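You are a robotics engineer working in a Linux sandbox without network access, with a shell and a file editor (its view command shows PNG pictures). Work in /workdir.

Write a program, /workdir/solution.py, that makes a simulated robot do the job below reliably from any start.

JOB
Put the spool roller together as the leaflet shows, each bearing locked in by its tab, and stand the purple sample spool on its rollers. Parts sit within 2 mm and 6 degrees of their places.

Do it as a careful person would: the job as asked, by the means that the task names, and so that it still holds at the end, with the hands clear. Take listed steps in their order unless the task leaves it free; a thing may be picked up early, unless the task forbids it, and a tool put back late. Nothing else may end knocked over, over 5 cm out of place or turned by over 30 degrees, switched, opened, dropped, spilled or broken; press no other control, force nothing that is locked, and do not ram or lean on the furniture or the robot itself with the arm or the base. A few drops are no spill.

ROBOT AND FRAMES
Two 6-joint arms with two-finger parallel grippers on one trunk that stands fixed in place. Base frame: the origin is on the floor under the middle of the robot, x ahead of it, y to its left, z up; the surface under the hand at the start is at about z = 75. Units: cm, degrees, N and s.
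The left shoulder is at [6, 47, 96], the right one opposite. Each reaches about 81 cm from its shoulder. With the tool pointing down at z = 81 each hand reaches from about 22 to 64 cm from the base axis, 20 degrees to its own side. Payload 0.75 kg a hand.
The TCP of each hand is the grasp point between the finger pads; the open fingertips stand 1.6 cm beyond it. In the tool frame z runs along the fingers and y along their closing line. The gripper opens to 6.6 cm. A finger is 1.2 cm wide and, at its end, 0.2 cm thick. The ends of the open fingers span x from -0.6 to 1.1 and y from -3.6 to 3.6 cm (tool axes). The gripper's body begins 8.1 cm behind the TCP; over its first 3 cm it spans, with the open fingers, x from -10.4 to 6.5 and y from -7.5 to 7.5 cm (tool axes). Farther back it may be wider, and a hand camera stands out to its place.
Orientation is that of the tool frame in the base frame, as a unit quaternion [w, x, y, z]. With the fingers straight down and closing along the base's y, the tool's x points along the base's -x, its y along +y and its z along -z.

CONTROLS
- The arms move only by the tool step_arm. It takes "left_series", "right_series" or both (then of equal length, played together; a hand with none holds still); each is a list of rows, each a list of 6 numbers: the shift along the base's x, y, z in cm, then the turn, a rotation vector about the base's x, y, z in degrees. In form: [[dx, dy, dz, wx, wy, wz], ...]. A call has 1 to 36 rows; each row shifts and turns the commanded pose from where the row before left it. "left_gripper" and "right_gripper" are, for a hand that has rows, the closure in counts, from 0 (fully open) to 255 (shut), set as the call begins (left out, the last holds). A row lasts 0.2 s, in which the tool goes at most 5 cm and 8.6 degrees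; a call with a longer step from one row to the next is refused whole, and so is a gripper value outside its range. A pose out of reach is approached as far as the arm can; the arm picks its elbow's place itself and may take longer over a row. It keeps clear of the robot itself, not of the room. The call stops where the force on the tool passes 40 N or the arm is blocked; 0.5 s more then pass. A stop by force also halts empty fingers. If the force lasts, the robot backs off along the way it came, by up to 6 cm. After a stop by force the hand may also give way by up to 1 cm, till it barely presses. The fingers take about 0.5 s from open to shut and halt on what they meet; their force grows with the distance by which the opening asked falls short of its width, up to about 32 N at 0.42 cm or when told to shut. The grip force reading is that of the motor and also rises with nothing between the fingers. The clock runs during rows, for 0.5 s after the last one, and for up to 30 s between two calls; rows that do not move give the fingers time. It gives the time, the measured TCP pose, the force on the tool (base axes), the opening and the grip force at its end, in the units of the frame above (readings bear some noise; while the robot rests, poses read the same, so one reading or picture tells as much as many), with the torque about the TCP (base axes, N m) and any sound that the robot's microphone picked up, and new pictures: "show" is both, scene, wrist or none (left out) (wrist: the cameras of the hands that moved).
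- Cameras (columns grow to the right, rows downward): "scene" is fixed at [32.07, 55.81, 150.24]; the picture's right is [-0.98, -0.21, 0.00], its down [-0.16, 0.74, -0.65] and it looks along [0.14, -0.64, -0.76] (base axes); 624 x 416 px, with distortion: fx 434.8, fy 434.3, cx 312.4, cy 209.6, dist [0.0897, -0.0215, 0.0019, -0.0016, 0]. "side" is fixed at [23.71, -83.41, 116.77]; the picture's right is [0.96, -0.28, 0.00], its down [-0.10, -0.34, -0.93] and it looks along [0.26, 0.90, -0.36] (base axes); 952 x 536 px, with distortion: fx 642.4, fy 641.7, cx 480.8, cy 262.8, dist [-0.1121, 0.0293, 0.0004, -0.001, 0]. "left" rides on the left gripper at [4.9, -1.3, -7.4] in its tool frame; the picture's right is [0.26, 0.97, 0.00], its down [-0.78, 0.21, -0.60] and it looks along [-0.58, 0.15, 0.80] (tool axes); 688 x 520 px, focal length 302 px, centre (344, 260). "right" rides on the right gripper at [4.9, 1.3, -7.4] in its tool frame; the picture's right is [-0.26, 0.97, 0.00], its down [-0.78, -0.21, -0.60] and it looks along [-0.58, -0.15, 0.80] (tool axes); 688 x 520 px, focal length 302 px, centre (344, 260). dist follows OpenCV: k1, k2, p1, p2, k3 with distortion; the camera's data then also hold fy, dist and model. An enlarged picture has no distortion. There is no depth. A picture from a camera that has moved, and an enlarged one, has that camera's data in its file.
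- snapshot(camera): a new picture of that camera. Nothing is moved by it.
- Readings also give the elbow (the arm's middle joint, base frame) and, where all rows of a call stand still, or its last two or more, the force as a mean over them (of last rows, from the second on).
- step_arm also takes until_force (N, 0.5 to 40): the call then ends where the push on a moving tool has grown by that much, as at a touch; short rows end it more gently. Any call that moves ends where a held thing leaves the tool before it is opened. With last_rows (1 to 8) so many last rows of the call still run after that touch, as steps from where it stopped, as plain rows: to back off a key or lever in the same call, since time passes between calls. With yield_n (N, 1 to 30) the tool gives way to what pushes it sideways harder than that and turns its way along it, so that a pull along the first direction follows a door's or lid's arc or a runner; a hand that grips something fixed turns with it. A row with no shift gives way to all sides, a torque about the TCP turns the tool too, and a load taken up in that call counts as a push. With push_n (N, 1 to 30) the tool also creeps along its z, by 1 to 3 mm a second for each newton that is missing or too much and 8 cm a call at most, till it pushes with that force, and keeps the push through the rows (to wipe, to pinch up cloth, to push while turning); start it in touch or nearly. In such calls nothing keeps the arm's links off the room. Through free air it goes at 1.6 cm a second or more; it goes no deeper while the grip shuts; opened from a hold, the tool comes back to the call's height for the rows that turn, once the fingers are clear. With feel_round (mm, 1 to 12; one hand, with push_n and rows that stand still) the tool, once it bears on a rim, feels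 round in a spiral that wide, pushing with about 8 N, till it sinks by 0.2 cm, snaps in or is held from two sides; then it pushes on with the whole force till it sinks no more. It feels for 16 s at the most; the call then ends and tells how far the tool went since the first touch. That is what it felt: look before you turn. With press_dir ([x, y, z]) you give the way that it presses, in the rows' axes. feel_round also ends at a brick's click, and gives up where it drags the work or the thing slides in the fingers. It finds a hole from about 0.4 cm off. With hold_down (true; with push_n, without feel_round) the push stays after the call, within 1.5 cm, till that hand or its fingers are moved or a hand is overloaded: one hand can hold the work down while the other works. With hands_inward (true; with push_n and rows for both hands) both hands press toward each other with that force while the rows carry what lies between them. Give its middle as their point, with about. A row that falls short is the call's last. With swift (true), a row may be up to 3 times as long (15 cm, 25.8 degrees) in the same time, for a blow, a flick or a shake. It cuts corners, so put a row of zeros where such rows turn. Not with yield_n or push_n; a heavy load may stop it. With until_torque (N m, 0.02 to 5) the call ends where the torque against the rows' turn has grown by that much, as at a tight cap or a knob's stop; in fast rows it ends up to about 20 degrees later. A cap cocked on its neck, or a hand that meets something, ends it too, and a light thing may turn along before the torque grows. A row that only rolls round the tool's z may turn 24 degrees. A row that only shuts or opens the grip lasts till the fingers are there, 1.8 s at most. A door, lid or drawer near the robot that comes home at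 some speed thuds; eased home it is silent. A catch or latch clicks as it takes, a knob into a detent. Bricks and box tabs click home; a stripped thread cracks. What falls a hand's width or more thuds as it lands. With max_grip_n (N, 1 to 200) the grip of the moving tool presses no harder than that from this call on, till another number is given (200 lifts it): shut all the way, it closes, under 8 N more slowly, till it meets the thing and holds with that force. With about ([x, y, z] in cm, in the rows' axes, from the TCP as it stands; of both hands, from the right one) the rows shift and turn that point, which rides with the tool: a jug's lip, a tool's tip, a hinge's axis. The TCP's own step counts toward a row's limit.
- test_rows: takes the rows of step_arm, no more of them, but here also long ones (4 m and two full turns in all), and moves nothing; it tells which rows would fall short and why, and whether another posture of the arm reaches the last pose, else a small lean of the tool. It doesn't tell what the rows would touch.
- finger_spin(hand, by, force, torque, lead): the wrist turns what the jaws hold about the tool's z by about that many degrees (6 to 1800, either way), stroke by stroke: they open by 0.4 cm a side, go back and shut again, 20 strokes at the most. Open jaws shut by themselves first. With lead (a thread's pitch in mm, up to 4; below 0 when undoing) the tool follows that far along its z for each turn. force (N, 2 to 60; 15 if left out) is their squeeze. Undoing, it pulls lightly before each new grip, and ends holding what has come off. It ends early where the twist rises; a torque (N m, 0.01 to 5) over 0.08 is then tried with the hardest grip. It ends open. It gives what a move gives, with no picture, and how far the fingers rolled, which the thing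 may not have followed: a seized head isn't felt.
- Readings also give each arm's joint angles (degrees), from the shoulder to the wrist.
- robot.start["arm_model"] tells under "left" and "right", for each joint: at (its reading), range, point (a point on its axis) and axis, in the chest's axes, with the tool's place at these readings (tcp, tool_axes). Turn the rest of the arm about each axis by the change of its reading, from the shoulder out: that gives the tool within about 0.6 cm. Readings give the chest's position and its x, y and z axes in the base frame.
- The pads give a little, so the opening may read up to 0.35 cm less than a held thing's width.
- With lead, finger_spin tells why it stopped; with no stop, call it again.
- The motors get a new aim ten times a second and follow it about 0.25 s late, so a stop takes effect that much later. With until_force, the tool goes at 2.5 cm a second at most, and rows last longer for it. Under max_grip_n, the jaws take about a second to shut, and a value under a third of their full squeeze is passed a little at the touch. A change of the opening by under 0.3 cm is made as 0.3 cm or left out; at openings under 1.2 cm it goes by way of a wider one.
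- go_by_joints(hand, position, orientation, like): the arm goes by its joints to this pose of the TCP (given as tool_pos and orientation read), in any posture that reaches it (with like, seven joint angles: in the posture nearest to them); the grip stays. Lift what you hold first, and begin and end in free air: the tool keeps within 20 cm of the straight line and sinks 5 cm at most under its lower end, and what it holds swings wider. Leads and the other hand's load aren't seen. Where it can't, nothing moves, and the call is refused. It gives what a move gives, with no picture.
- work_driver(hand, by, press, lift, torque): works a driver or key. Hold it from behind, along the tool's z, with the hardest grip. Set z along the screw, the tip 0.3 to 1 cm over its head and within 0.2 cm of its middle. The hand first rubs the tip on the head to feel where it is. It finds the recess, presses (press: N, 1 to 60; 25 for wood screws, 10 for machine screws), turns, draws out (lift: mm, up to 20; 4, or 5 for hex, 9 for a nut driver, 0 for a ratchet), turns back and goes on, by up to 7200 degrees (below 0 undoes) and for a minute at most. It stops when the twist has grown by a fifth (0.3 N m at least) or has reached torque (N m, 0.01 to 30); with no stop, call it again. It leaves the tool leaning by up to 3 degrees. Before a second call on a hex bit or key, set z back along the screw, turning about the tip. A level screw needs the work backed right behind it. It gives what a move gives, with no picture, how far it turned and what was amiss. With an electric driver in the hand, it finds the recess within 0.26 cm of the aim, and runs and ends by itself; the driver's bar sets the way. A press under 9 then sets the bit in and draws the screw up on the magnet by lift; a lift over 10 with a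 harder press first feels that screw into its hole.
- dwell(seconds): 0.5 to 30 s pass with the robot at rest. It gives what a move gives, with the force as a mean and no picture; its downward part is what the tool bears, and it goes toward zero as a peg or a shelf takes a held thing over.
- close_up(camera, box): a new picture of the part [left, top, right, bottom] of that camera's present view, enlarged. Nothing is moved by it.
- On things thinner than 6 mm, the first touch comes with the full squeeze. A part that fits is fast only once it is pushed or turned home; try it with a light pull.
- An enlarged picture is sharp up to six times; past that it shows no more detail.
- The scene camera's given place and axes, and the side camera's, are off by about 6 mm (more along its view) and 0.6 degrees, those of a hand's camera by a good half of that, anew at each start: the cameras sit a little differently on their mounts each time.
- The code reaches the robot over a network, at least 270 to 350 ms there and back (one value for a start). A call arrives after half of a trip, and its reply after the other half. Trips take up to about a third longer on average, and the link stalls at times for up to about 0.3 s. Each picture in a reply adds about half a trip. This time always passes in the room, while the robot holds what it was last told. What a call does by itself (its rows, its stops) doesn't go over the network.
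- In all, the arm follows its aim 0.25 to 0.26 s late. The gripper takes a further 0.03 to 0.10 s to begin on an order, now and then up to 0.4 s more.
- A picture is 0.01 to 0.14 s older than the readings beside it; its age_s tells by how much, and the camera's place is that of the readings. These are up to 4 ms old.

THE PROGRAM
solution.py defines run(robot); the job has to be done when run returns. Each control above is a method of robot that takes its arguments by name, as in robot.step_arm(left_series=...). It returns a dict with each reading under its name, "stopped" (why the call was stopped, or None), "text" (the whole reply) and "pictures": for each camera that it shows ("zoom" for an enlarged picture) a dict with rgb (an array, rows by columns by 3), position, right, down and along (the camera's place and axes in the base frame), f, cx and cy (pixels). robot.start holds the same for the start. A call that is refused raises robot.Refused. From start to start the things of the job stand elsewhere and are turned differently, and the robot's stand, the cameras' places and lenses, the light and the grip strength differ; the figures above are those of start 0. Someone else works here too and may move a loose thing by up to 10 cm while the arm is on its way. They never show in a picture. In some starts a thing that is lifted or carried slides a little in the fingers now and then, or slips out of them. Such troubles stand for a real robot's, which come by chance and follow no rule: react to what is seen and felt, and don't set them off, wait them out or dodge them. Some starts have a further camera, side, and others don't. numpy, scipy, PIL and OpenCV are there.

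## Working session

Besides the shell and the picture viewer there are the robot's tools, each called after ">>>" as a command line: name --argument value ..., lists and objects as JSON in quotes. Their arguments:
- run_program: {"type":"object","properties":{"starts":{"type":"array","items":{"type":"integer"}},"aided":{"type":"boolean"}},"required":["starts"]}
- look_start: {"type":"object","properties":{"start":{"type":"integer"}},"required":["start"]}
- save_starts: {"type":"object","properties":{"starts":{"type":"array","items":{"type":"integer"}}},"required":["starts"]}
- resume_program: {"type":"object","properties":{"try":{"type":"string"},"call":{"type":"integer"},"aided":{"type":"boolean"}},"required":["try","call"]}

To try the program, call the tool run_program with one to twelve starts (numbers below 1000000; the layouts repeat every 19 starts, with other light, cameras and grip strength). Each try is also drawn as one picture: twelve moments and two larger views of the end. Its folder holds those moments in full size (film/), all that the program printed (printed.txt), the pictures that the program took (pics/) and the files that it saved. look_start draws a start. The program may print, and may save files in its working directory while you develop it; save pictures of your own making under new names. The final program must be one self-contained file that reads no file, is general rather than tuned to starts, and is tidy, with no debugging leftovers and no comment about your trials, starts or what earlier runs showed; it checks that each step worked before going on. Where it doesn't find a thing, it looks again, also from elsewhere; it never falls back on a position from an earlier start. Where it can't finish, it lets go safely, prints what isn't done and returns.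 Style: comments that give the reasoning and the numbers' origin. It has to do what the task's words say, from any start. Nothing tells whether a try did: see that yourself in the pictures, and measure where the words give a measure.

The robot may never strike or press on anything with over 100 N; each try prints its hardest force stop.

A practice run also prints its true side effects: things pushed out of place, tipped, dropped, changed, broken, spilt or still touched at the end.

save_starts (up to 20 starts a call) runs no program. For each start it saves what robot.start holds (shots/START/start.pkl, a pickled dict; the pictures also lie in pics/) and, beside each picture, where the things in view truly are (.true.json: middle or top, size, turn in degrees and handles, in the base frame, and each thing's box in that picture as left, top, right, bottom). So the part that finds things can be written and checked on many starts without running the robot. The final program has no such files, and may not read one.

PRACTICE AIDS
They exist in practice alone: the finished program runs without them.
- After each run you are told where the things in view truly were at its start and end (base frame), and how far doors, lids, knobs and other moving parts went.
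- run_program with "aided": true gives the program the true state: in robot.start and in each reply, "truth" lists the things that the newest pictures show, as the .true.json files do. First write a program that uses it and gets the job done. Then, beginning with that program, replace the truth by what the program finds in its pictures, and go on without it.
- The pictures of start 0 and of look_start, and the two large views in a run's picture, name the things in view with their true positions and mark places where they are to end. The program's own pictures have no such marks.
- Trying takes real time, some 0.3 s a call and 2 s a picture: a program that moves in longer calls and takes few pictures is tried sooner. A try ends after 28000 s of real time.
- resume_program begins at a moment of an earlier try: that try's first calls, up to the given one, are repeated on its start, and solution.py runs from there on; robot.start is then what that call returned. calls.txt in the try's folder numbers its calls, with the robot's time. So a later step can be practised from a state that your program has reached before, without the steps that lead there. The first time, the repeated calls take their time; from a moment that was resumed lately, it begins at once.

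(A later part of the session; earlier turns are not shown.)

View /tmp/m.png

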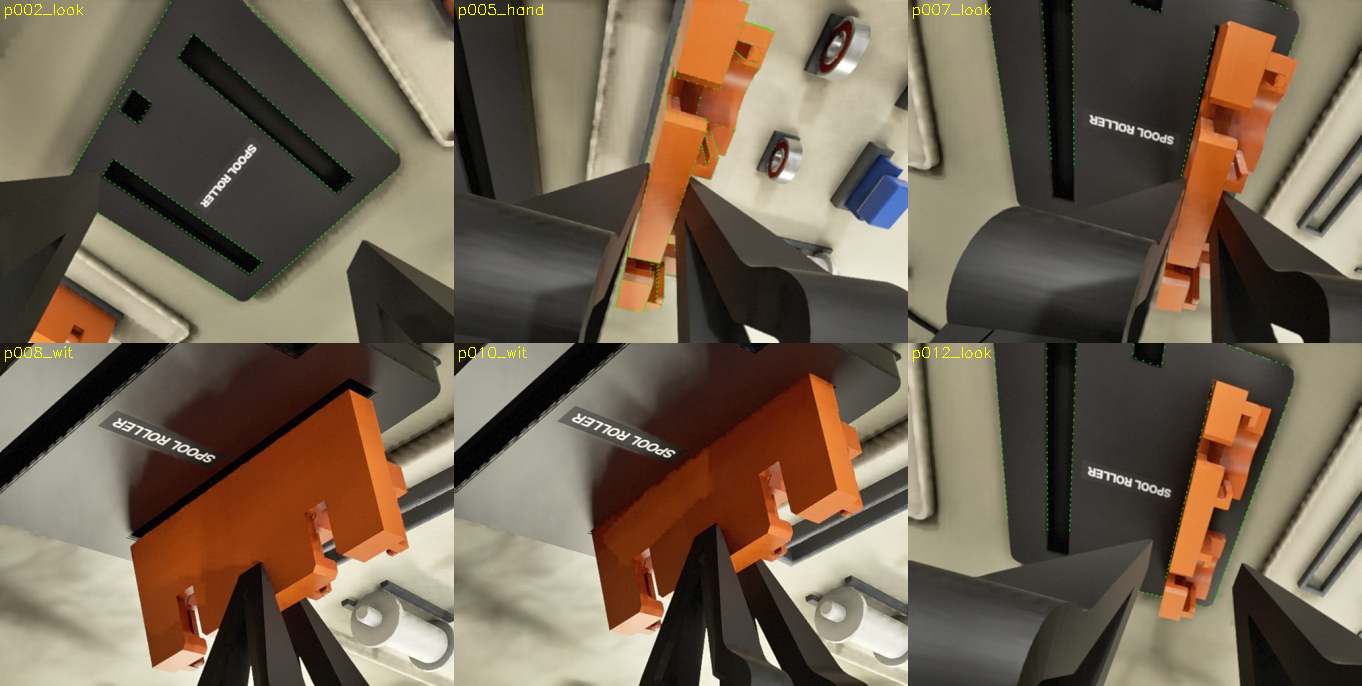

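```bash
cd /workdir/dev; ls -la . src; cat build.sh
```

```text
.:
total 292
drwxr-xr-x 3 agent agent  4096 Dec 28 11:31 .
drwxr-xr-x 7 agent agent  4096 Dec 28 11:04 ..
-rw-r--r-- 1 agent agent  1511 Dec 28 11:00 a1.py
-rw-r--r-- 1 agent agent  1332 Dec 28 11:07 a2.py
-rw-r--r-- 1 agent agent  2075 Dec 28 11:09 a3.py
-rw-r--r-- 1 agent agent  3401 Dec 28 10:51 base.py
-rw-r--r-- 1 agent agent  1475 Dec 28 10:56 base_fit.pkl
-rw-r--r-- 1 agent agent   830 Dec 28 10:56 bearing_fit.pkl
-rwxr-xr-x 1 agent agent   118 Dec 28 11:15 build.sh
-rw-r--r-- 1 agent agent 37457 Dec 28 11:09 cal.pkl
-rw-r--r-- 1 agent agent   462 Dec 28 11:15 dbg.py
-rw-r--r-- 1 agent agent  7384 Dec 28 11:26 dev.py
-rw-r--r-- 1 agent agent   955 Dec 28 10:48 e1.py
-rw-r--r-- 1 agent agent  1927 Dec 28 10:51 e2.py
-rw-r--r-- 1 agent agent  2301 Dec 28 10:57 e3.py
-rw-r--r-- 1 agent agent  2522 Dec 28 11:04 e4.py
-rw-r--r-- 1 agent agent  3688 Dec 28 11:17 e5.py
-rw-r--r-- 1 agent agent  1624 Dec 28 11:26 e6.py
-rw-r--r-- 1 agent agent  2742 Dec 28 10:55 frame_fit.pkl
-rw-r--r-- 1 agent agent   770 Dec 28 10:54 geo.py
-rw-r--r-- 1 agent agent   830 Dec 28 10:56 guide_fit.pkl
-rw-r--r-- 1 agent agent 41350 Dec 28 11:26 lib.py
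-rw-r--r-- 1 agent agent  4347 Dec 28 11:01 m_fing.py
-rw-r--r-- 1 agent agent  2141 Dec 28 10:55 m_frame.py
-rw-r--r-- 1 agent agent  4946 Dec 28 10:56 m_rest.py
-rw-r--r-- 1 agent agent   483 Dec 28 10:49 mont.py
-rw-r--r-- 1 agent agent    86 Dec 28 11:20 quiet.py
-rw-r--r-- 1 agent agent   829 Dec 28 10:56 roller_fit.pkl
-rw-r--r-- 1 agent agent  8050 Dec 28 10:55 shape.py
-rw-r--r-- 1 agent agent   874 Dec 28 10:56 spool_fit.pkl
drwxr-xr-x 2 agent agent  4096 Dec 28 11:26 src
-rw-r--r-- 1 agent agent   853 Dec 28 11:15 t1.py
-rw-r--r-- 1 agent agent  1868 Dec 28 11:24 t2.py
-rw-r--r-- 1 agent agent   287 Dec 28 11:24 t3.py
-rw-r--r-- 1 agent agent   690 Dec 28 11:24 t4.py
-rw-r--r-- 1 agent agent   800 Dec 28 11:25 t5.py
-rw-r--r-- 1 agent agent   459 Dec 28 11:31 t6.py
-rw-r--r-- 1 agent agent  1245 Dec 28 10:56 tab_fit.pkl
-rw-r--r-- 1 agent agent 46695 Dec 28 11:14 truth.pkl

src:
total 60
drwxr-xr-x 2 agent agent  4096 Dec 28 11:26 .
drwxr-xr-x 3 agent agent  4096 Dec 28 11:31 ..
-rw-r--r-- 1 agent agent  1903 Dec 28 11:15 10_geo.py
-rw-r--r-- 1 agent agent 13721 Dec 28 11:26 20_shapes.py
-rw-r--r-- 1 agent agent  9079 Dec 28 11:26 30_arm.py
-rw-r--r-- 1 agent agent  8053 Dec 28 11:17 40_vision.py
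-rw-r--r-- 1 agent agent  2292 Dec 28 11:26 50_kinds.py
-rw-r--r-- 1 agent agent  2982 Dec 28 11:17 60_calib.py
-rw-r--r-- 1 agent agent  3320 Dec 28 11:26 70_cell.py
#!/bin/sh
# usage: build.sh [dev tail files]
cd /workdir/dev; cat src/*.py > lib.py; cat lib.py "$@" > ../solution.py
```

```bash
cd /workdir/dev; cat src/10_geo.py src/20_shapes.py
```

```text
"""Put the spool roller together as the leaflet shows and stand the sample spool on it."""
import functools
import itertools
import math

import cv2
import numpy as np
from scipy.ndimage import gaussian_filter1d
from scipy.spatial import ConvexHull

UP = np.array([0.0, 0.0, 1.0])
RAD = math.pi / 180


def rot(vector):
    """The rotation matrix of a rotation vector in degrees."""
    return cv2.Rodrigues(np.asarray(vector, float) * RAD)[0]


def rotvec(R):
    return cv2.Rodrigues(np.ascontiguousarray(R))[0].ravel() / RAD


def pose(turn=(0, 0, 0), at=(0, 0, 0)):
    """A 4 x 4 pose from a rotation (matrix or vector) and a place."""
    T = np.eye(4)
    T[:3, :3] = turn if np.ndim(turn) == 2 else rot(turn)
    T[:3, 3] = at
    return T


def inv(T):
    return pose(T[:3, :3].T, -T[:3, :3].T @ T[:3, 3])


def carry(T, points):
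    return np.asarray(points) @ T[:3, :3].T + T[:3, 3]


def nudge(T, step):
    """T shifted by step[:3] and turned in place by step[3:], both along the outer axes."""
    return pose(rot(step[3:]) @ T[:3, :3], T[:3, 3] + step[:3])


def shifted(T, by):
    return pose(T[:3, :3], T[:3, 3] + by)


def apart(T, T0):
    """The nudge that takes T0 to T."""
    return np.concatenate([T[:3, 3] - T0[:3, 3], rotvec(T[:3, :3] @ T0[:3, :3].T)])


def unit(v):
    return v / (np.linalg.norm(v, axis=-1, keepdims=True) + 1e-12)


def norm(v):
    return float(np.linalg.norm(v))


def angle(a, b):
    return math.acos(np.clip(unit(a) @ unit(b), -1, 1)) / RAD


def spread(sigmas, T=None, pivot=None):
    """The covariance of a nudge of T, from deviations along and about the axes of pivot."""
    cov = np.diag(np.square(sigmas, dtype=float))
    if T is None:
        return cov
    pivot = T if pivot is None else pivot
    A = np.kron(np.eye(2), pivot[:3, :3])
    A[:3, 3:] = np.cross(pivot[:3, :3].T, T[:3, 3] - pivot[:3, 3]).T * RAD
    return A @ cov @ A.T


AXES = {'x': (1, 2, 0), 'y': (2, 0, 1), 'z': (0, 1, 2)}


def lift(axis, flat, height):
    """Points in space from points in the plane across an axis."""
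    points = np.zeros((len(flat), 3))
    a, b, c = AXES[axis]
    points[:, a], points[:, b], points[:, c] = flat[:, 0], flat[:, 1], height
    return points


def polygon(centre, radius, corners):
    turn = (np.arange(corners) + 0.5) * 2 * np.pi / corners
    return np.c_[np.cos(turn), np.sin(turn)] * radius + centre


def hull(points):
    """The planes (normal, distance) of the convex body round these points."""
    return np.unique(np.round(ConvexHull(points).equations * [1, 1, 1, -1], 6) + 0.0, axis=0)


def drum(axis, centre, radius, start, end):
    flat = polygon(centre, radius, 48 if radius > 3 else 24)
    return hull(np.vstack([lift(axis, flat, start), lift(axis, flat, end)]))


class Shape:
    """A body of convex pieces, each less an optional convex cut, with points along its edges."""

    def __init__(self, spacing):
        self.spacing = spacing
        self.pieces, self.drums, self.lines = [], [], []

    def line(self, a, b, drawn=False):
        a, b = np.array(a, float), np.array(b, float)
        n = max(1, round(norm(b - a) / self.spacing))
        self.lines.append((a + np.outer((np.arange(n) + 0.5) / n, b - a),
                           np.tile(unit(b - a), (n, 1)), np.full(n, drawn)))

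    def circle(self, axis, centre, radius, height, drawn=False):
        rim = polygon(0, 1, max(12, round(2 * np.pi * radius / self.spacing)))
        self.lines.append((lift(axis, rim * radius + centre, height),
                           lift(axis, rim[:, ::-1] * [-1, 1], 0), np.full(len(rim), drawn)))

    def loft(self, bottom, top, cut=None, edges=True):
        self.pieces.append((hull(np.vstack([bottom, top])), cut))
        for i in range(len(top) if edges else 0):
            self.line(bottom[i - 1], bottom[i])
            self.line(top[i - 1], top[i])
            self.line(bottom[i], top[i])

    def prism(self, axis, corners, start, end, **options):
        corners = np.array(corners, float)
        self.loft(lift(axis, corners, start), lift(axis, corners, end), **options)

    def box(self, x0, x1, y0, y1, z0, z1, **options):
        self.prism('z', [(x0, y0), (x1, y0), (x1, y1), (x0, y1)], z0, z1, **options)

    def cylinder(self, axis, centre, radius, start, end, cut=None, rims=True):
        self.pieces.append((drum(axis, centre, radius, start, end), cut))
        for height in (start, end) if rims else ():
            self.circle(axis, centre, radius, height)
        n = max(2, round(abs(end - start) / self.spacing))
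        self.drums.append((axis, np.array(centre, float), radius,
                           start + (np.arange(n) + 0.5) / n * (end - start)))

    def done(self):
        """Keep the points on real edges: a small ring round those is not half full, nor all."""
        points, tangents, drawn = map(np.concatenate, zip(*self.lines))
        a = unit(np.cross(tangents, np.eye(3)[np.abs(tangents).argmin(1)]))
        ring = polygon(0, 1, 16)
        ring = a[:, None] * ring[:, :1] + np.cross(tangents, a)[:, None] * ring[:, 1:]
        solid = self.distance(points[:, None] + 0.03 * ring) < 1e-6
        count = solid.sum(1)
        keep = drawn | ((count > 0) & (count <= 6)) | ((count >= 10) & (count <= 14))
        first = np.unique(np.round(points / 0.02).astype(int), axis=0, return_index=True)[1]
        keep &= np.isin(np.arange(len(points)), first)
        self.points, self.tangents = points[keep], tangents[keep]
        self.outward = unit((ring * ~solid[..., None]).sum(1)[keep])
        self.skin = np.vstack([self.points] + [
            lift(axis, polygon(centre, radius, 12), height)
            for axis, centre, radius, heights in self.drums for height in heights[::4]])
        self.low, self.high = self.skin.min(0), self.skin.max(0)
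        self.centre = (self.low + self.high) / 2
        self.radius = np.linalg.norm(self.skin - self.centre, axis=1).max()
        return self

    def distance(self, points):
        """How far points lie outside the body; too little off corners, which errs safe."""
        nearest = np.full(points.shape[:-1], np.inf)
        for planes, cut in self.pieces:
            d = (points @ planes[:, :3].T - planes[:, 3]).max(-1)
            if cut is not None:
                d = np.maximum(d, -(points @ cut[:, :3].T - cut[:, 3]).max(-1))
            nearest = np.minimum(nearest, d)
        return nearest

    def nearest(self, points, far):
        """The least distance of these points, if it is under far."""
        near = points[((points > self.low - far) & (points < self.high + far)).all(1)]
        return min(far, self.distance(near).min()) if len(near) else far

    def edges(self, eye):
        """Points, tangents and outward ways of all edges, with the round sides seen from eye."""
        found = [(self.points, self.tangents, self.outward)]
        for axis, centre, radius, heights in self.drums:
            x, y = eye[list(AXES[axis][:2])] - centre
            for side in (-1, 1):
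                turn = math.atan2(y, x) + side * math.acos(radius / max(radius, math.hypot(x, y)))
                way = np.tile([math.cos(turn), math.sin(turn)], (len(heights), 1))
                found.append((lift(axis, centre + radius * way, heights),
                              lift(axis, 0 * way, 1), lift(axis, way, 0)))
        return map(np.concatenate, zip(*found))

    def hides(self, eye, points):
        """Which of the sight lines from eye to points pass through the body."""
        rays = (points - eye).astype(np.float32)
        along = np.clip(rays @ (self.centre - eye) / (rays * rays).sum(1), 0, 1)
        near = np.linalg.norm(eye + along[:, None] * rays - self.centre, axis=1) < self.radius + 0.3
        hidden = np.zeros(len(points), bool)

        def span(planes, rays):
            slope = planes[:, :3].astype(np.float32) @ rays.T + np.float32(1e-12)
            t = (planes[:, 3] - planes[:, :3] @ eye).astype(np.float32)[:, None] / slope
            return np.where(slope < 0, t, 0).max(0), np.where(slope > 0, t, 1).min(0).clip(max=1)

        for planes, cut in self.pieces:
            left = np.flatnonzero(near & ~hidden)
            if not len(left):
                break
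            enter, leave = span(planes, rays[left])
            hit = enter < leave
            if cut is not None and hit.any():
                cut_enter, cut_leave = span(cut, rays[left[hit]])
                hit[hit] = (cut_enter > enter[hit]) | (cut_leave < leave[hit])
            hidden[left[hit]] = True
        return hidden


def clearance(bodies, others, far=1.0):
    """The least gap between two lists of (shape, pose) and to the table, if it is under far."""
    for shape, T in bodies:
        middle = carry(T, shape.centre)
        if middle[2] - shape.radius < TABLE + far:
            far = min(far, (shape.skin @ T[2, :3]).min() + T[2, 3] - TABLE)
        for other, U in others:
            if far > 0 and norm(carry(U, other.centre) - middle) < shape.radius + other.radius + far:
                between = inv(U) @ T
                far = other.nearest(carry(between, shape.skin), far)
                far = shape.nearest(carry(inv(between), other.skin), far)
    return far


TABLE, TRAY_FLOOR = 75.0, 75.4
SEAT_X, SEAT_Z = 3.0, 3.4
SLOT_Y, BASE_TOP = 3.65, 1.4
HOLE_X = -5.7


def frame_shape():
    """Origin under the middle of the plate; x along it, y toward the housings, z up."""
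    s = Shape(0.25)
    t = 0.567
    s.box(-5.2, 5.2, -t, t, 0, 1.4)
    for m in (-1, 1):
        c, seat = m * SEAT_X, (SEAT_Z, m * SEAT_X)
        pocket = drum('y', seat, 1.12, t - 0.72, 3)
        for k, end in ((m, m * 5.2), (-m, 0)):
            s.prism('y', [(1.4, end), (5, end), (5, c + k * 0.587), (4.8, c + k * 0.417),
                          (1.4, c + k * 0.417)], -t, t, cut=pocket)
            s.box(c + k * 1.525, c + k * 1.9, t, 1.189, 2.8, 4.98)
            s.box(c + k * 1.213, c + k * 1.525, 0.93, 1.189, 2.8, 4.98)
            s.line((c + k * 0.934, t, 2.8), (c + k * 0.934, 1.937, 2.8))
        s.box(c - 0.417, c + 0.417, -t, t, 1.4, 2.98, cut=pocket)
        s.box(c - 1.9, c + 1.9, t, 1.937, 1.9, 2.8, cut=drum('y', seat, 1.11, t - 0.01, 3))
        for radius, y in ((1.12, t), (1.12, t - 0.72), (1.11, 1.937)):
            s.circle('y', seat, radius, y)
    return s.done()


def tab_shape():
    """Origin under the middle of the blade; x along its width, z up to the rounded head."""
    s = Shape(0.15)
    s.box(-1.5, 1.5, -0.15, 0.15, 0, 2.4)
    r = 0.1
    low, high = np.array([-1.1, -0.6, 2.4]) + r, np.array([1.1, 0.6, 3.6]) - r
    for axis, (a, b, c) in AXES.items():
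        grown = np.eye(3)[c] * r
        s.box(*np.c_[low - grown, high + grown].ravel(), edges=False)
        for centre in itertools.product((low[a], high[a]), (low[b], high[b])):
            s.cylinder(axis, centre, r, low[c], high[c], rims=False)
    return s.done()


def bearing_shape():
    """A 608 bearing about the y axis, with the rims of its red seal."""
    s = Shape(0.15)
    s.cylinder('y', (0, 0), 1.1, -0.35, 0.35, cut=drum('y', (0, 0), 0.4, -1, 1))
    for y, radius in itertools.product((-0.35, 0.35), (0.4, 0.6, 0.925)):
        s.circle('y', (0, 0), radius, y, drawn=True)
    return s.done()


def roller_shape():
    """Body, flanges and stubs about the y axis."""
    s = Shape(0.2)
    s.cylinder('y', (0, 0), 0.9, -2.7, 2.7)
    for m in (-1, 1):
        s.cylinder('y', (0, 0), 1.3, m * 2.7, m * 3.0)
        s.cylinder('y', (0, 0), 0.39, m * 3.0, m * 4.15)
    return s.done()


def guide_shape():
    """Origin under the post; the ring's axis lies along x."""
    s = Shape(0.15)
    s.box(-0.5, 0.5, -0.62, 0.62, 0, 2.9)
    s.cylinder('x', (0, 3.6), 1.0, -0.5, 0.5, cut=drum('x', (0, 3.6), 0.45, -1, 1))
    for x in (-0.5, 0.5):
        s.circle('x', (0, 3.6), 0.45, x)
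    return s.done()


def base_shape():
    """Origin under the middle; the slots run along x, and the square hole lies at -x."""
    s = Shape(0.3)
    s.box(-6.6, 6.6, -6.5, 6.5, 0, 0.4, edges=False)
    for m in (-1, 1):
        for y0, y1 in ((0.65, 3.03), (4.27, 6.5)):
            s.box(-6.6, 6.6, m * y0, m * y1, 0, BASE_TOP, edges=False)
        for k in (-1, 1):
            s.box(k * 5.22, k * 6.6, m * 3.03, m * 4.27, 0, BASE_TOP, edges=False)
            s.line((k * 5.22, m * 3.03, BASE_TOP), (k * 5.22, m * 4.27, BASE_TOP))
            s.line((-5.22, m * (SLOT_Y + k * 0.62), BASE_TOP), (5.22, m * (SLOT_Y + k * 0.62), BASE_TOP))
        s.box(m * 6.6, HOLE_X + m * 0.55, -0.65, 0.65, 0, BASE_TOP, edges=False)
        s.line((HOLE_X - 0.55, m * 0.65, BASE_TOP), (HOLE_X + 0.55, m * 0.65, BASE_TOP))
        s.line((HOLE_X + m * 0.55, -0.65, BASE_TOP), (HOLE_X + m * 0.55, 0.65, BASE_TOP))
        for z in (0, BASE_TOP):
            s.line((m * 6.6, -5.9, z), (m * 6.6, 5.9, z), drawn=True)
            s.line((-6, m * 6.5, z), (6, m * 6.5, z), drawn=True)
    return s.done()


def spool_shape():
    """Flanges and wound filament about the y axis."""
    s = Shape(0.5)
    hub = drum('y', (0, 0), 2.7, -4, 4)
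    s.cylinder('y', (0, 0), 5.7, -2.21, 2.21, cut=hub)
    for m in (-1, 1):
        s.cylinder('y', (0, 0), 6.6, m * 2.21, m * 2.5, cut=hub)
        s.circle('y', (0, 0), 2.7, m * 2.5)
    return s.done()


def rails_shape(inner, outer, half_length, height):
    """Two low rails along y, on which a round part lies."""
    s = Shape(0.25)
    for m in (-1, 1):
        s.box(m * inner, m * outer, -half_length, half_length, 0, height)
    return s.done()


def holder_shape(half_x, half_y, wall, height):
    """A low wall round the place of a part on a tray."""
    s = Shape(0.25)
    for m in (-1, 1):
        s.box(-half_x - wall, half_x + wall, m * half_y, m * (half_y + wall), 0, height)
        s.box(m * half_x, m * (half_x + wall), -half_y, half_y, 0, height)
    return s.done()


# Cross-sections of a finger in the tool's axes, from the tip back: z, x from and to, y from and to.
# Its inner face leans, so the tip touches first.
FINGER = [(1.6, -0.145, 0.85, 0, 0.155), (-2.5, -1.65, 1.64, 0.4, 2.0),
          (-3.6, -3.0, 3.0, 0.5, 3.4), (-8.1, -3.1, 3.1, 0.9, 4.2)]


def finger_sections(side, gap=0.0):
    return [np.array([(x1, y0, z), (x0, y0, z), (x0, y1, z), (x1, y1, z)]) * [1, side, 1] + [0, side * gap / 2, 0]
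            for z, x0, x1, y0, y1 in FINGER]


def finger_shape(side):
    s = Shape(0.2)
    sections = finger_sections(side)
    s.loft(*sections[:2])
    s.spacing = 1.0
    s.loft(np.vstack(sections[1:3]), sections[3], edges=False)
    for i, k in itertools.product(range(4), (2, 3)):
        s.line(sections[k][i], sections[k][i - 1], drawn=True)
        s.line(sections[k][i], sections[k - 1][i], drawn=True)
    return s.done()


def fingertips_shape(gap):
    """The ends of both fingers, whose straight edges show where the camera sits."""
    s = Shape(0.15)
    for side in (-1, 1):
        tip, middle = finger_sections(side, gap)[:2]
        s.loft(tip, middle, edges=False)
        for i in range(4):
            s.line(tip[i - 1], tip[i], drawn=True)
            s.line(tip[i], tip[i] + 0.7 * (middle[i] - tip[i]), drawn=True)
    return s.done()


def palm_shape():
    """The gripper's body, its camera and the wrist."""
    s = Shape(1.5)
    s.box(-10.4, 6.5, -7.5, 7.5, -14, -8.1)
    s.box(3.5, 6.5, -3, 3, -8.1, -6.8)
    s.box(-4.5, 4.5, -4.5, 4.5, -24, -14)
    return s.done()


def tray_shape():
    s = holder_shape(9.5, 16.0, 0.5, 0.9)
    s.box(-10, 10, -16.5, 16.5, -0.4, 0, edges=False)
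    return s


FINGERS = {side: finger_shape(side) for side in (-1, 1)}
PALM = palm_shape()
```

```bash
cd /workdir/dev; cat src/30_arm.py
```

```text
UPPER_ARM, FOREARM, HAND = 30.594, 30.0, 20.0
ELBOW_BEND = 11.31
DOWN = np.diag([-1.0, 1.0, -1.0])
OPEN = 6.6
VIEW, FOCAL = np.array([688, 520]), 302.3
STIFFNESS = np.array([43, 265, 227, 78, 37, 10.4]) * 100 * RAD
DEAD_BAND = np.array([0.2, 0.6, 0.35, 0.1, 0.1, 0.1])


class Stopped(Exception):
    """A move ended early."""


class Arm:
    """One arm, moved in true poses: its readings are corrected by what its camera has seen."""

    def __init__(self, robot, name):
        self.robot, self.name = robot, name
        self.side = 1 if name == 'left' else -1
        self.shoulder = np.array([6.0, 47.0 * self.side, 96.0])
        self.signs = np.array([-self.side, 1, 1, -self.side, 1, -self.side])
        self.read(robot.start)
        self.aim = self.q.copy()
        self.sag = np.zeros(6)
        self.held = None
        self.drawn_mount = inv(self.read_pose) @ camera_pose(robot.start['pictures'][name])
        self.set_errors(np.zeros(18))

    def set_errors(self, errors):
        """Offsets of the six joints, of the arm's foot (a nudge) and of the camera on its mount."""
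        self.errors = errors
        self.foot = nudge(pose(at=self.shoulder), errors[6:12]) @ pose(at=-self.shoulder)
        self.mount = nudge(self.drawn_mount, errors[12:])

    def links(self, q):
        """The tool's pose by the drawing, with each joint's axis and a point on it."""
        a = q * self.signs
        turned = rot((0, 0, a[0]))
        forearm = turned @ rot((0, a[1] + a[2], 0))
        rolled = forearm @ rot((0, 0, a[3]))
        R = rolled @ rot((0, a[4], 0)) @ rot((0, 0, a[5]))
        elbow = self.shoulder + UPPER_ARM * (turned @ rot((0, a[1] + ELBOW_BEND, 0)))[:, 2]
        wrist = elbow + FOREARM * forearm[:, 2]
        axes = np.array([UP, turned[:, 1], turned[:, 1], forearm[:, 2], rolled[:, 1], R[:, 2]])
        points = np.array([self.shoulder, self.shoulder, elbow, wrist, wrist, wrist])
        return pose(R, wrist + HAND * R[:, 2]), axes * self.signs[:, None], points

    def solve(self, T, least_bend=0.0):
        """The joint angles (elbow up) of a pose by the drawing; the arm stretches out if too far."""
        x, y, z = T[:3, 3] - HAND * T[:3, 2] - self.shoulder
        cos = (x * x + y * y + z * z - UPPER_ARM ** 2 - FOREARM ** 2) / (2 * UPPER_ARM * FOREARM)
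        bend = max(least_bend * RAD, math.acos(min(1.0, max(-1.0, cos))))
        heading = math.atan2(y, x)
        rise = math.atan2(math.hypot(x, y), z) - math.atan2(
            FOREARM * math.sin(bend), UPPER_ARM + FOREARM * math.cos(bend))
        M = (rot((0, 0, heading / RAD)) @ rot((0, (rise + bend) / RAD, 0))).T @ T[:3, :3]
        q = np.array([heading, rise, bend, math.atan2(M[1, 2], M[0, 2]),
                      math.acos(min(1.0, max(-1.0, M[2, 2]))), math.atan2(M[2, 1], -M[2, 0])])
        return q / RAD * self.signs + [0, -ELBOW_BEND, ELBOW_BEND, 0, 0, 0]

    def tool_at(self, q):
        return self.foot @ self.links(q + self.errors[:6])[0]

    def joints_for(self, T):
        return self.solve(inv(self.foot) @ T, 15) - self.errors[:6]

    def room(self, T):
        """By how many degrees the joints keep inside their working ranges at this pose."""
        q = self.joints_for(T)
        stretch = norm(T[:3, 3] - HAND * T[:3, 2] - carry(self.foot, self.shoulder))
        return min(np.min(q - [-60, -60, 0, -110, 18, -168]), np.min([130, 67, 160, 110, 121, 168] - q),
                   6 * (59.8 - stretch))

    @property
    def tool(self):
        return self.tool_at(self.q)

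    def read(self, reply):
        w, *v = reply[self.name + '_orientation']
        turn = unit(np.array(v)) * 2 * math.atan2(norm(v), w) / RAD
        self.read_pose = pose(turn, reply[self.name + '_tool_pos'])
        self.q = self.solve(self.read_pose)
        self.gap = reply[self.name + '_finger_gap']
        self.force = np.array(reply[self.name + '_contact_force'])
        self.reply = reply

    def play(self, aims, gap=None, **options):
        """Send these joint aims, a row each."""
        poses = [self.links(q)[0] for q in [self.aim] + list(aims)]
        rows = [apart(b, a).tolist() for a, b in zip(poses, poses[1:])]
        if gap is not None:
            options[self.name + '_gripper'] = round(255 * (1 - min(gap, OPEN) / OPEN))
        for i in range(0, len(rows), 36):
            self.read(self.robot.step_arm(**{self.name + '_series': rows[i:i + 36]}, **options))
            if self.reply['stopped']:
                self.take_aim()
                raise Stopped(self.reply['stopped'])
        self.aim = np.array(aims[-1])

    def take_aim(self):
        """Give the arm its own pose as its aim, so that the aim is known again."""
        aim = self.q.copy()
        self.read(self.robot.go_by_joints(hand=self.name, position=list(self.reply[self.name + '_tool_pos']),
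                                          orientation=list(self.reply[self.name + '_orientation'])))
        self.aim = aim

    def droop(self, q):
        """How far the aims must lead the joints to carry the arm's weight."""
        upper, fore = math.sin((q[1] + ELBOW_BEND) * RAD), math.sin((q[1] + q[2]) * RAD)
        return self.sag - [0, 0.9 * upper + 0.6 * fore, 0.55 * fore, 0, 0, 0]

    def press(self, T, force, point, rows=2, rest=1):
        """Aim at T and beyond it by as much as makes the soft joints push with that force at point."""
        q = self.joints_for(T)
        _, axes, points = self.links(q)
        torque = np.cross(axes, point - points) @ force
        goal = q + self.droop(q) + torque / STIFFNESS + DEAD_BAND * np.clip(torque / STIFFNESS / DEAD_BAND, -1, 1)
        self.play([self.aim + (goal - self.aim) * (i + 1) / rows for i in range(rows)] + [goal] * rest)

    def follow(self, path, speed=2.5, rest=2, **options):
        """Move through joint angles in free air, at most speed cm a row, and learn the sag."""
        aims, before, last = [], self.q, self.aim
        for q in path:
            way = np.clip((q - before) / 0.1, -1, 1)
            goal = q + self.droop(q) + DEAD_BAND * way
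            step = apart(self.links(goal)[0], self.links(last)[0])
            n = math.ceil(max(norm(step[:3]) / speed, np.abs(goal - last).max() / (2.4 * speed),
                              norm(step[3:]) / 6.5, 1e-6))
            aims += [last + (goal - last) * (i + 1) / n for i in range(n)]
            start, before, last = before, q, goal
        self.play(aims + [last] * rest, **options)
        slack = self.aim - self.q - self.droop(self.q)
        moved = np.abs(self.q - start) > 0.12
        expected = np.where(moved, DEAD_BAND * np.sign(self.q - start), np.clip(slack, -DEAD_BAND, DEAD_BAND))
        self.sag += (slack - expected) * (1.0 if norm(self.q - start) > 5 else 0.6)

    def line(self, T, start=None):
        """Joint angles along the straight way to T."""
        start = self.tool if start is None else start
        step = apart(T, start)
        n = math.ceil(max(norm(step[:3]) / 2.0, norm(step[3:]) / 5, 1e-6))
        return [self.joints_for(nudge(start, step * (i + 1) / n)) for i in range(n)]

    def move(self, T, **options):
        self.follow(self.line(T), **options)

    def settle(self, T, within=0.04, point=(0, 0, 1), tries=8):
        """Correct until a point of the tool is that near to where it would be at T."""
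        for _ in range(tries):
            miss = (carry(self.tool, point) - carry(T, point)) * [1, 1, 0.4]
            if norm(miss) < within:
                break
            self.follow([self.joints_for(T)], rest=1)

    def grip(self, gap, rows=3, **options):
        self.play([self.aim] * rows, gap=gap, **options)

    def fingers(self, T=None, gap=None):
        """The fingers as (shape, pose), with the tool at T."""
        T, gap = self.tool if T is None else T, self.gap if gap is None else gap
        return [(shape, T @ pose(at=(0, side * gap / 2, 0))) for side, shape in FINGERS.items()]

    def body(self, T, gap):
        """The hand and what it holds as (shape, pose), with the tool at T."""
        load = [(self.held.shape, T @ self.hold)] if self.held else []
        return self.fingers(T, gap) + [(PALM, T)] + load

    def picture(self, point=None, radius=None):
        """A picture of the whole view, or an enlarged one of that radius round a point."""
        if point is None:
            reply = self.robot.snapshot(camera=self.name)
        else:
            x, y, z = carry(inv(self.tool @ self.mount), point)
            z = max(z, 1.0)
            half = VIEW / 2 * np.clip(radius * FOCAL / z / (VIEW[1] / 2), 1 / 6, 1)
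            middle = np.clip(VIEW / 2 + np.array([x, y]) * FOCAL / z, half, VIEW - half)
            reply = self.robot.close_up(camera=self.name, box=[round(v) for v in (*(middle - half), *(middle + half))])
        raw, = reply['pictures'].values()
        # The arm creeps a little between calls; the camera's given place tells how far.
        q = self.solve(camera_pose(raw) @ inv(self.drawn_mount))
        self.q = q
        return Picture(raw, self.tool @ self.mount, self.fingers())
```

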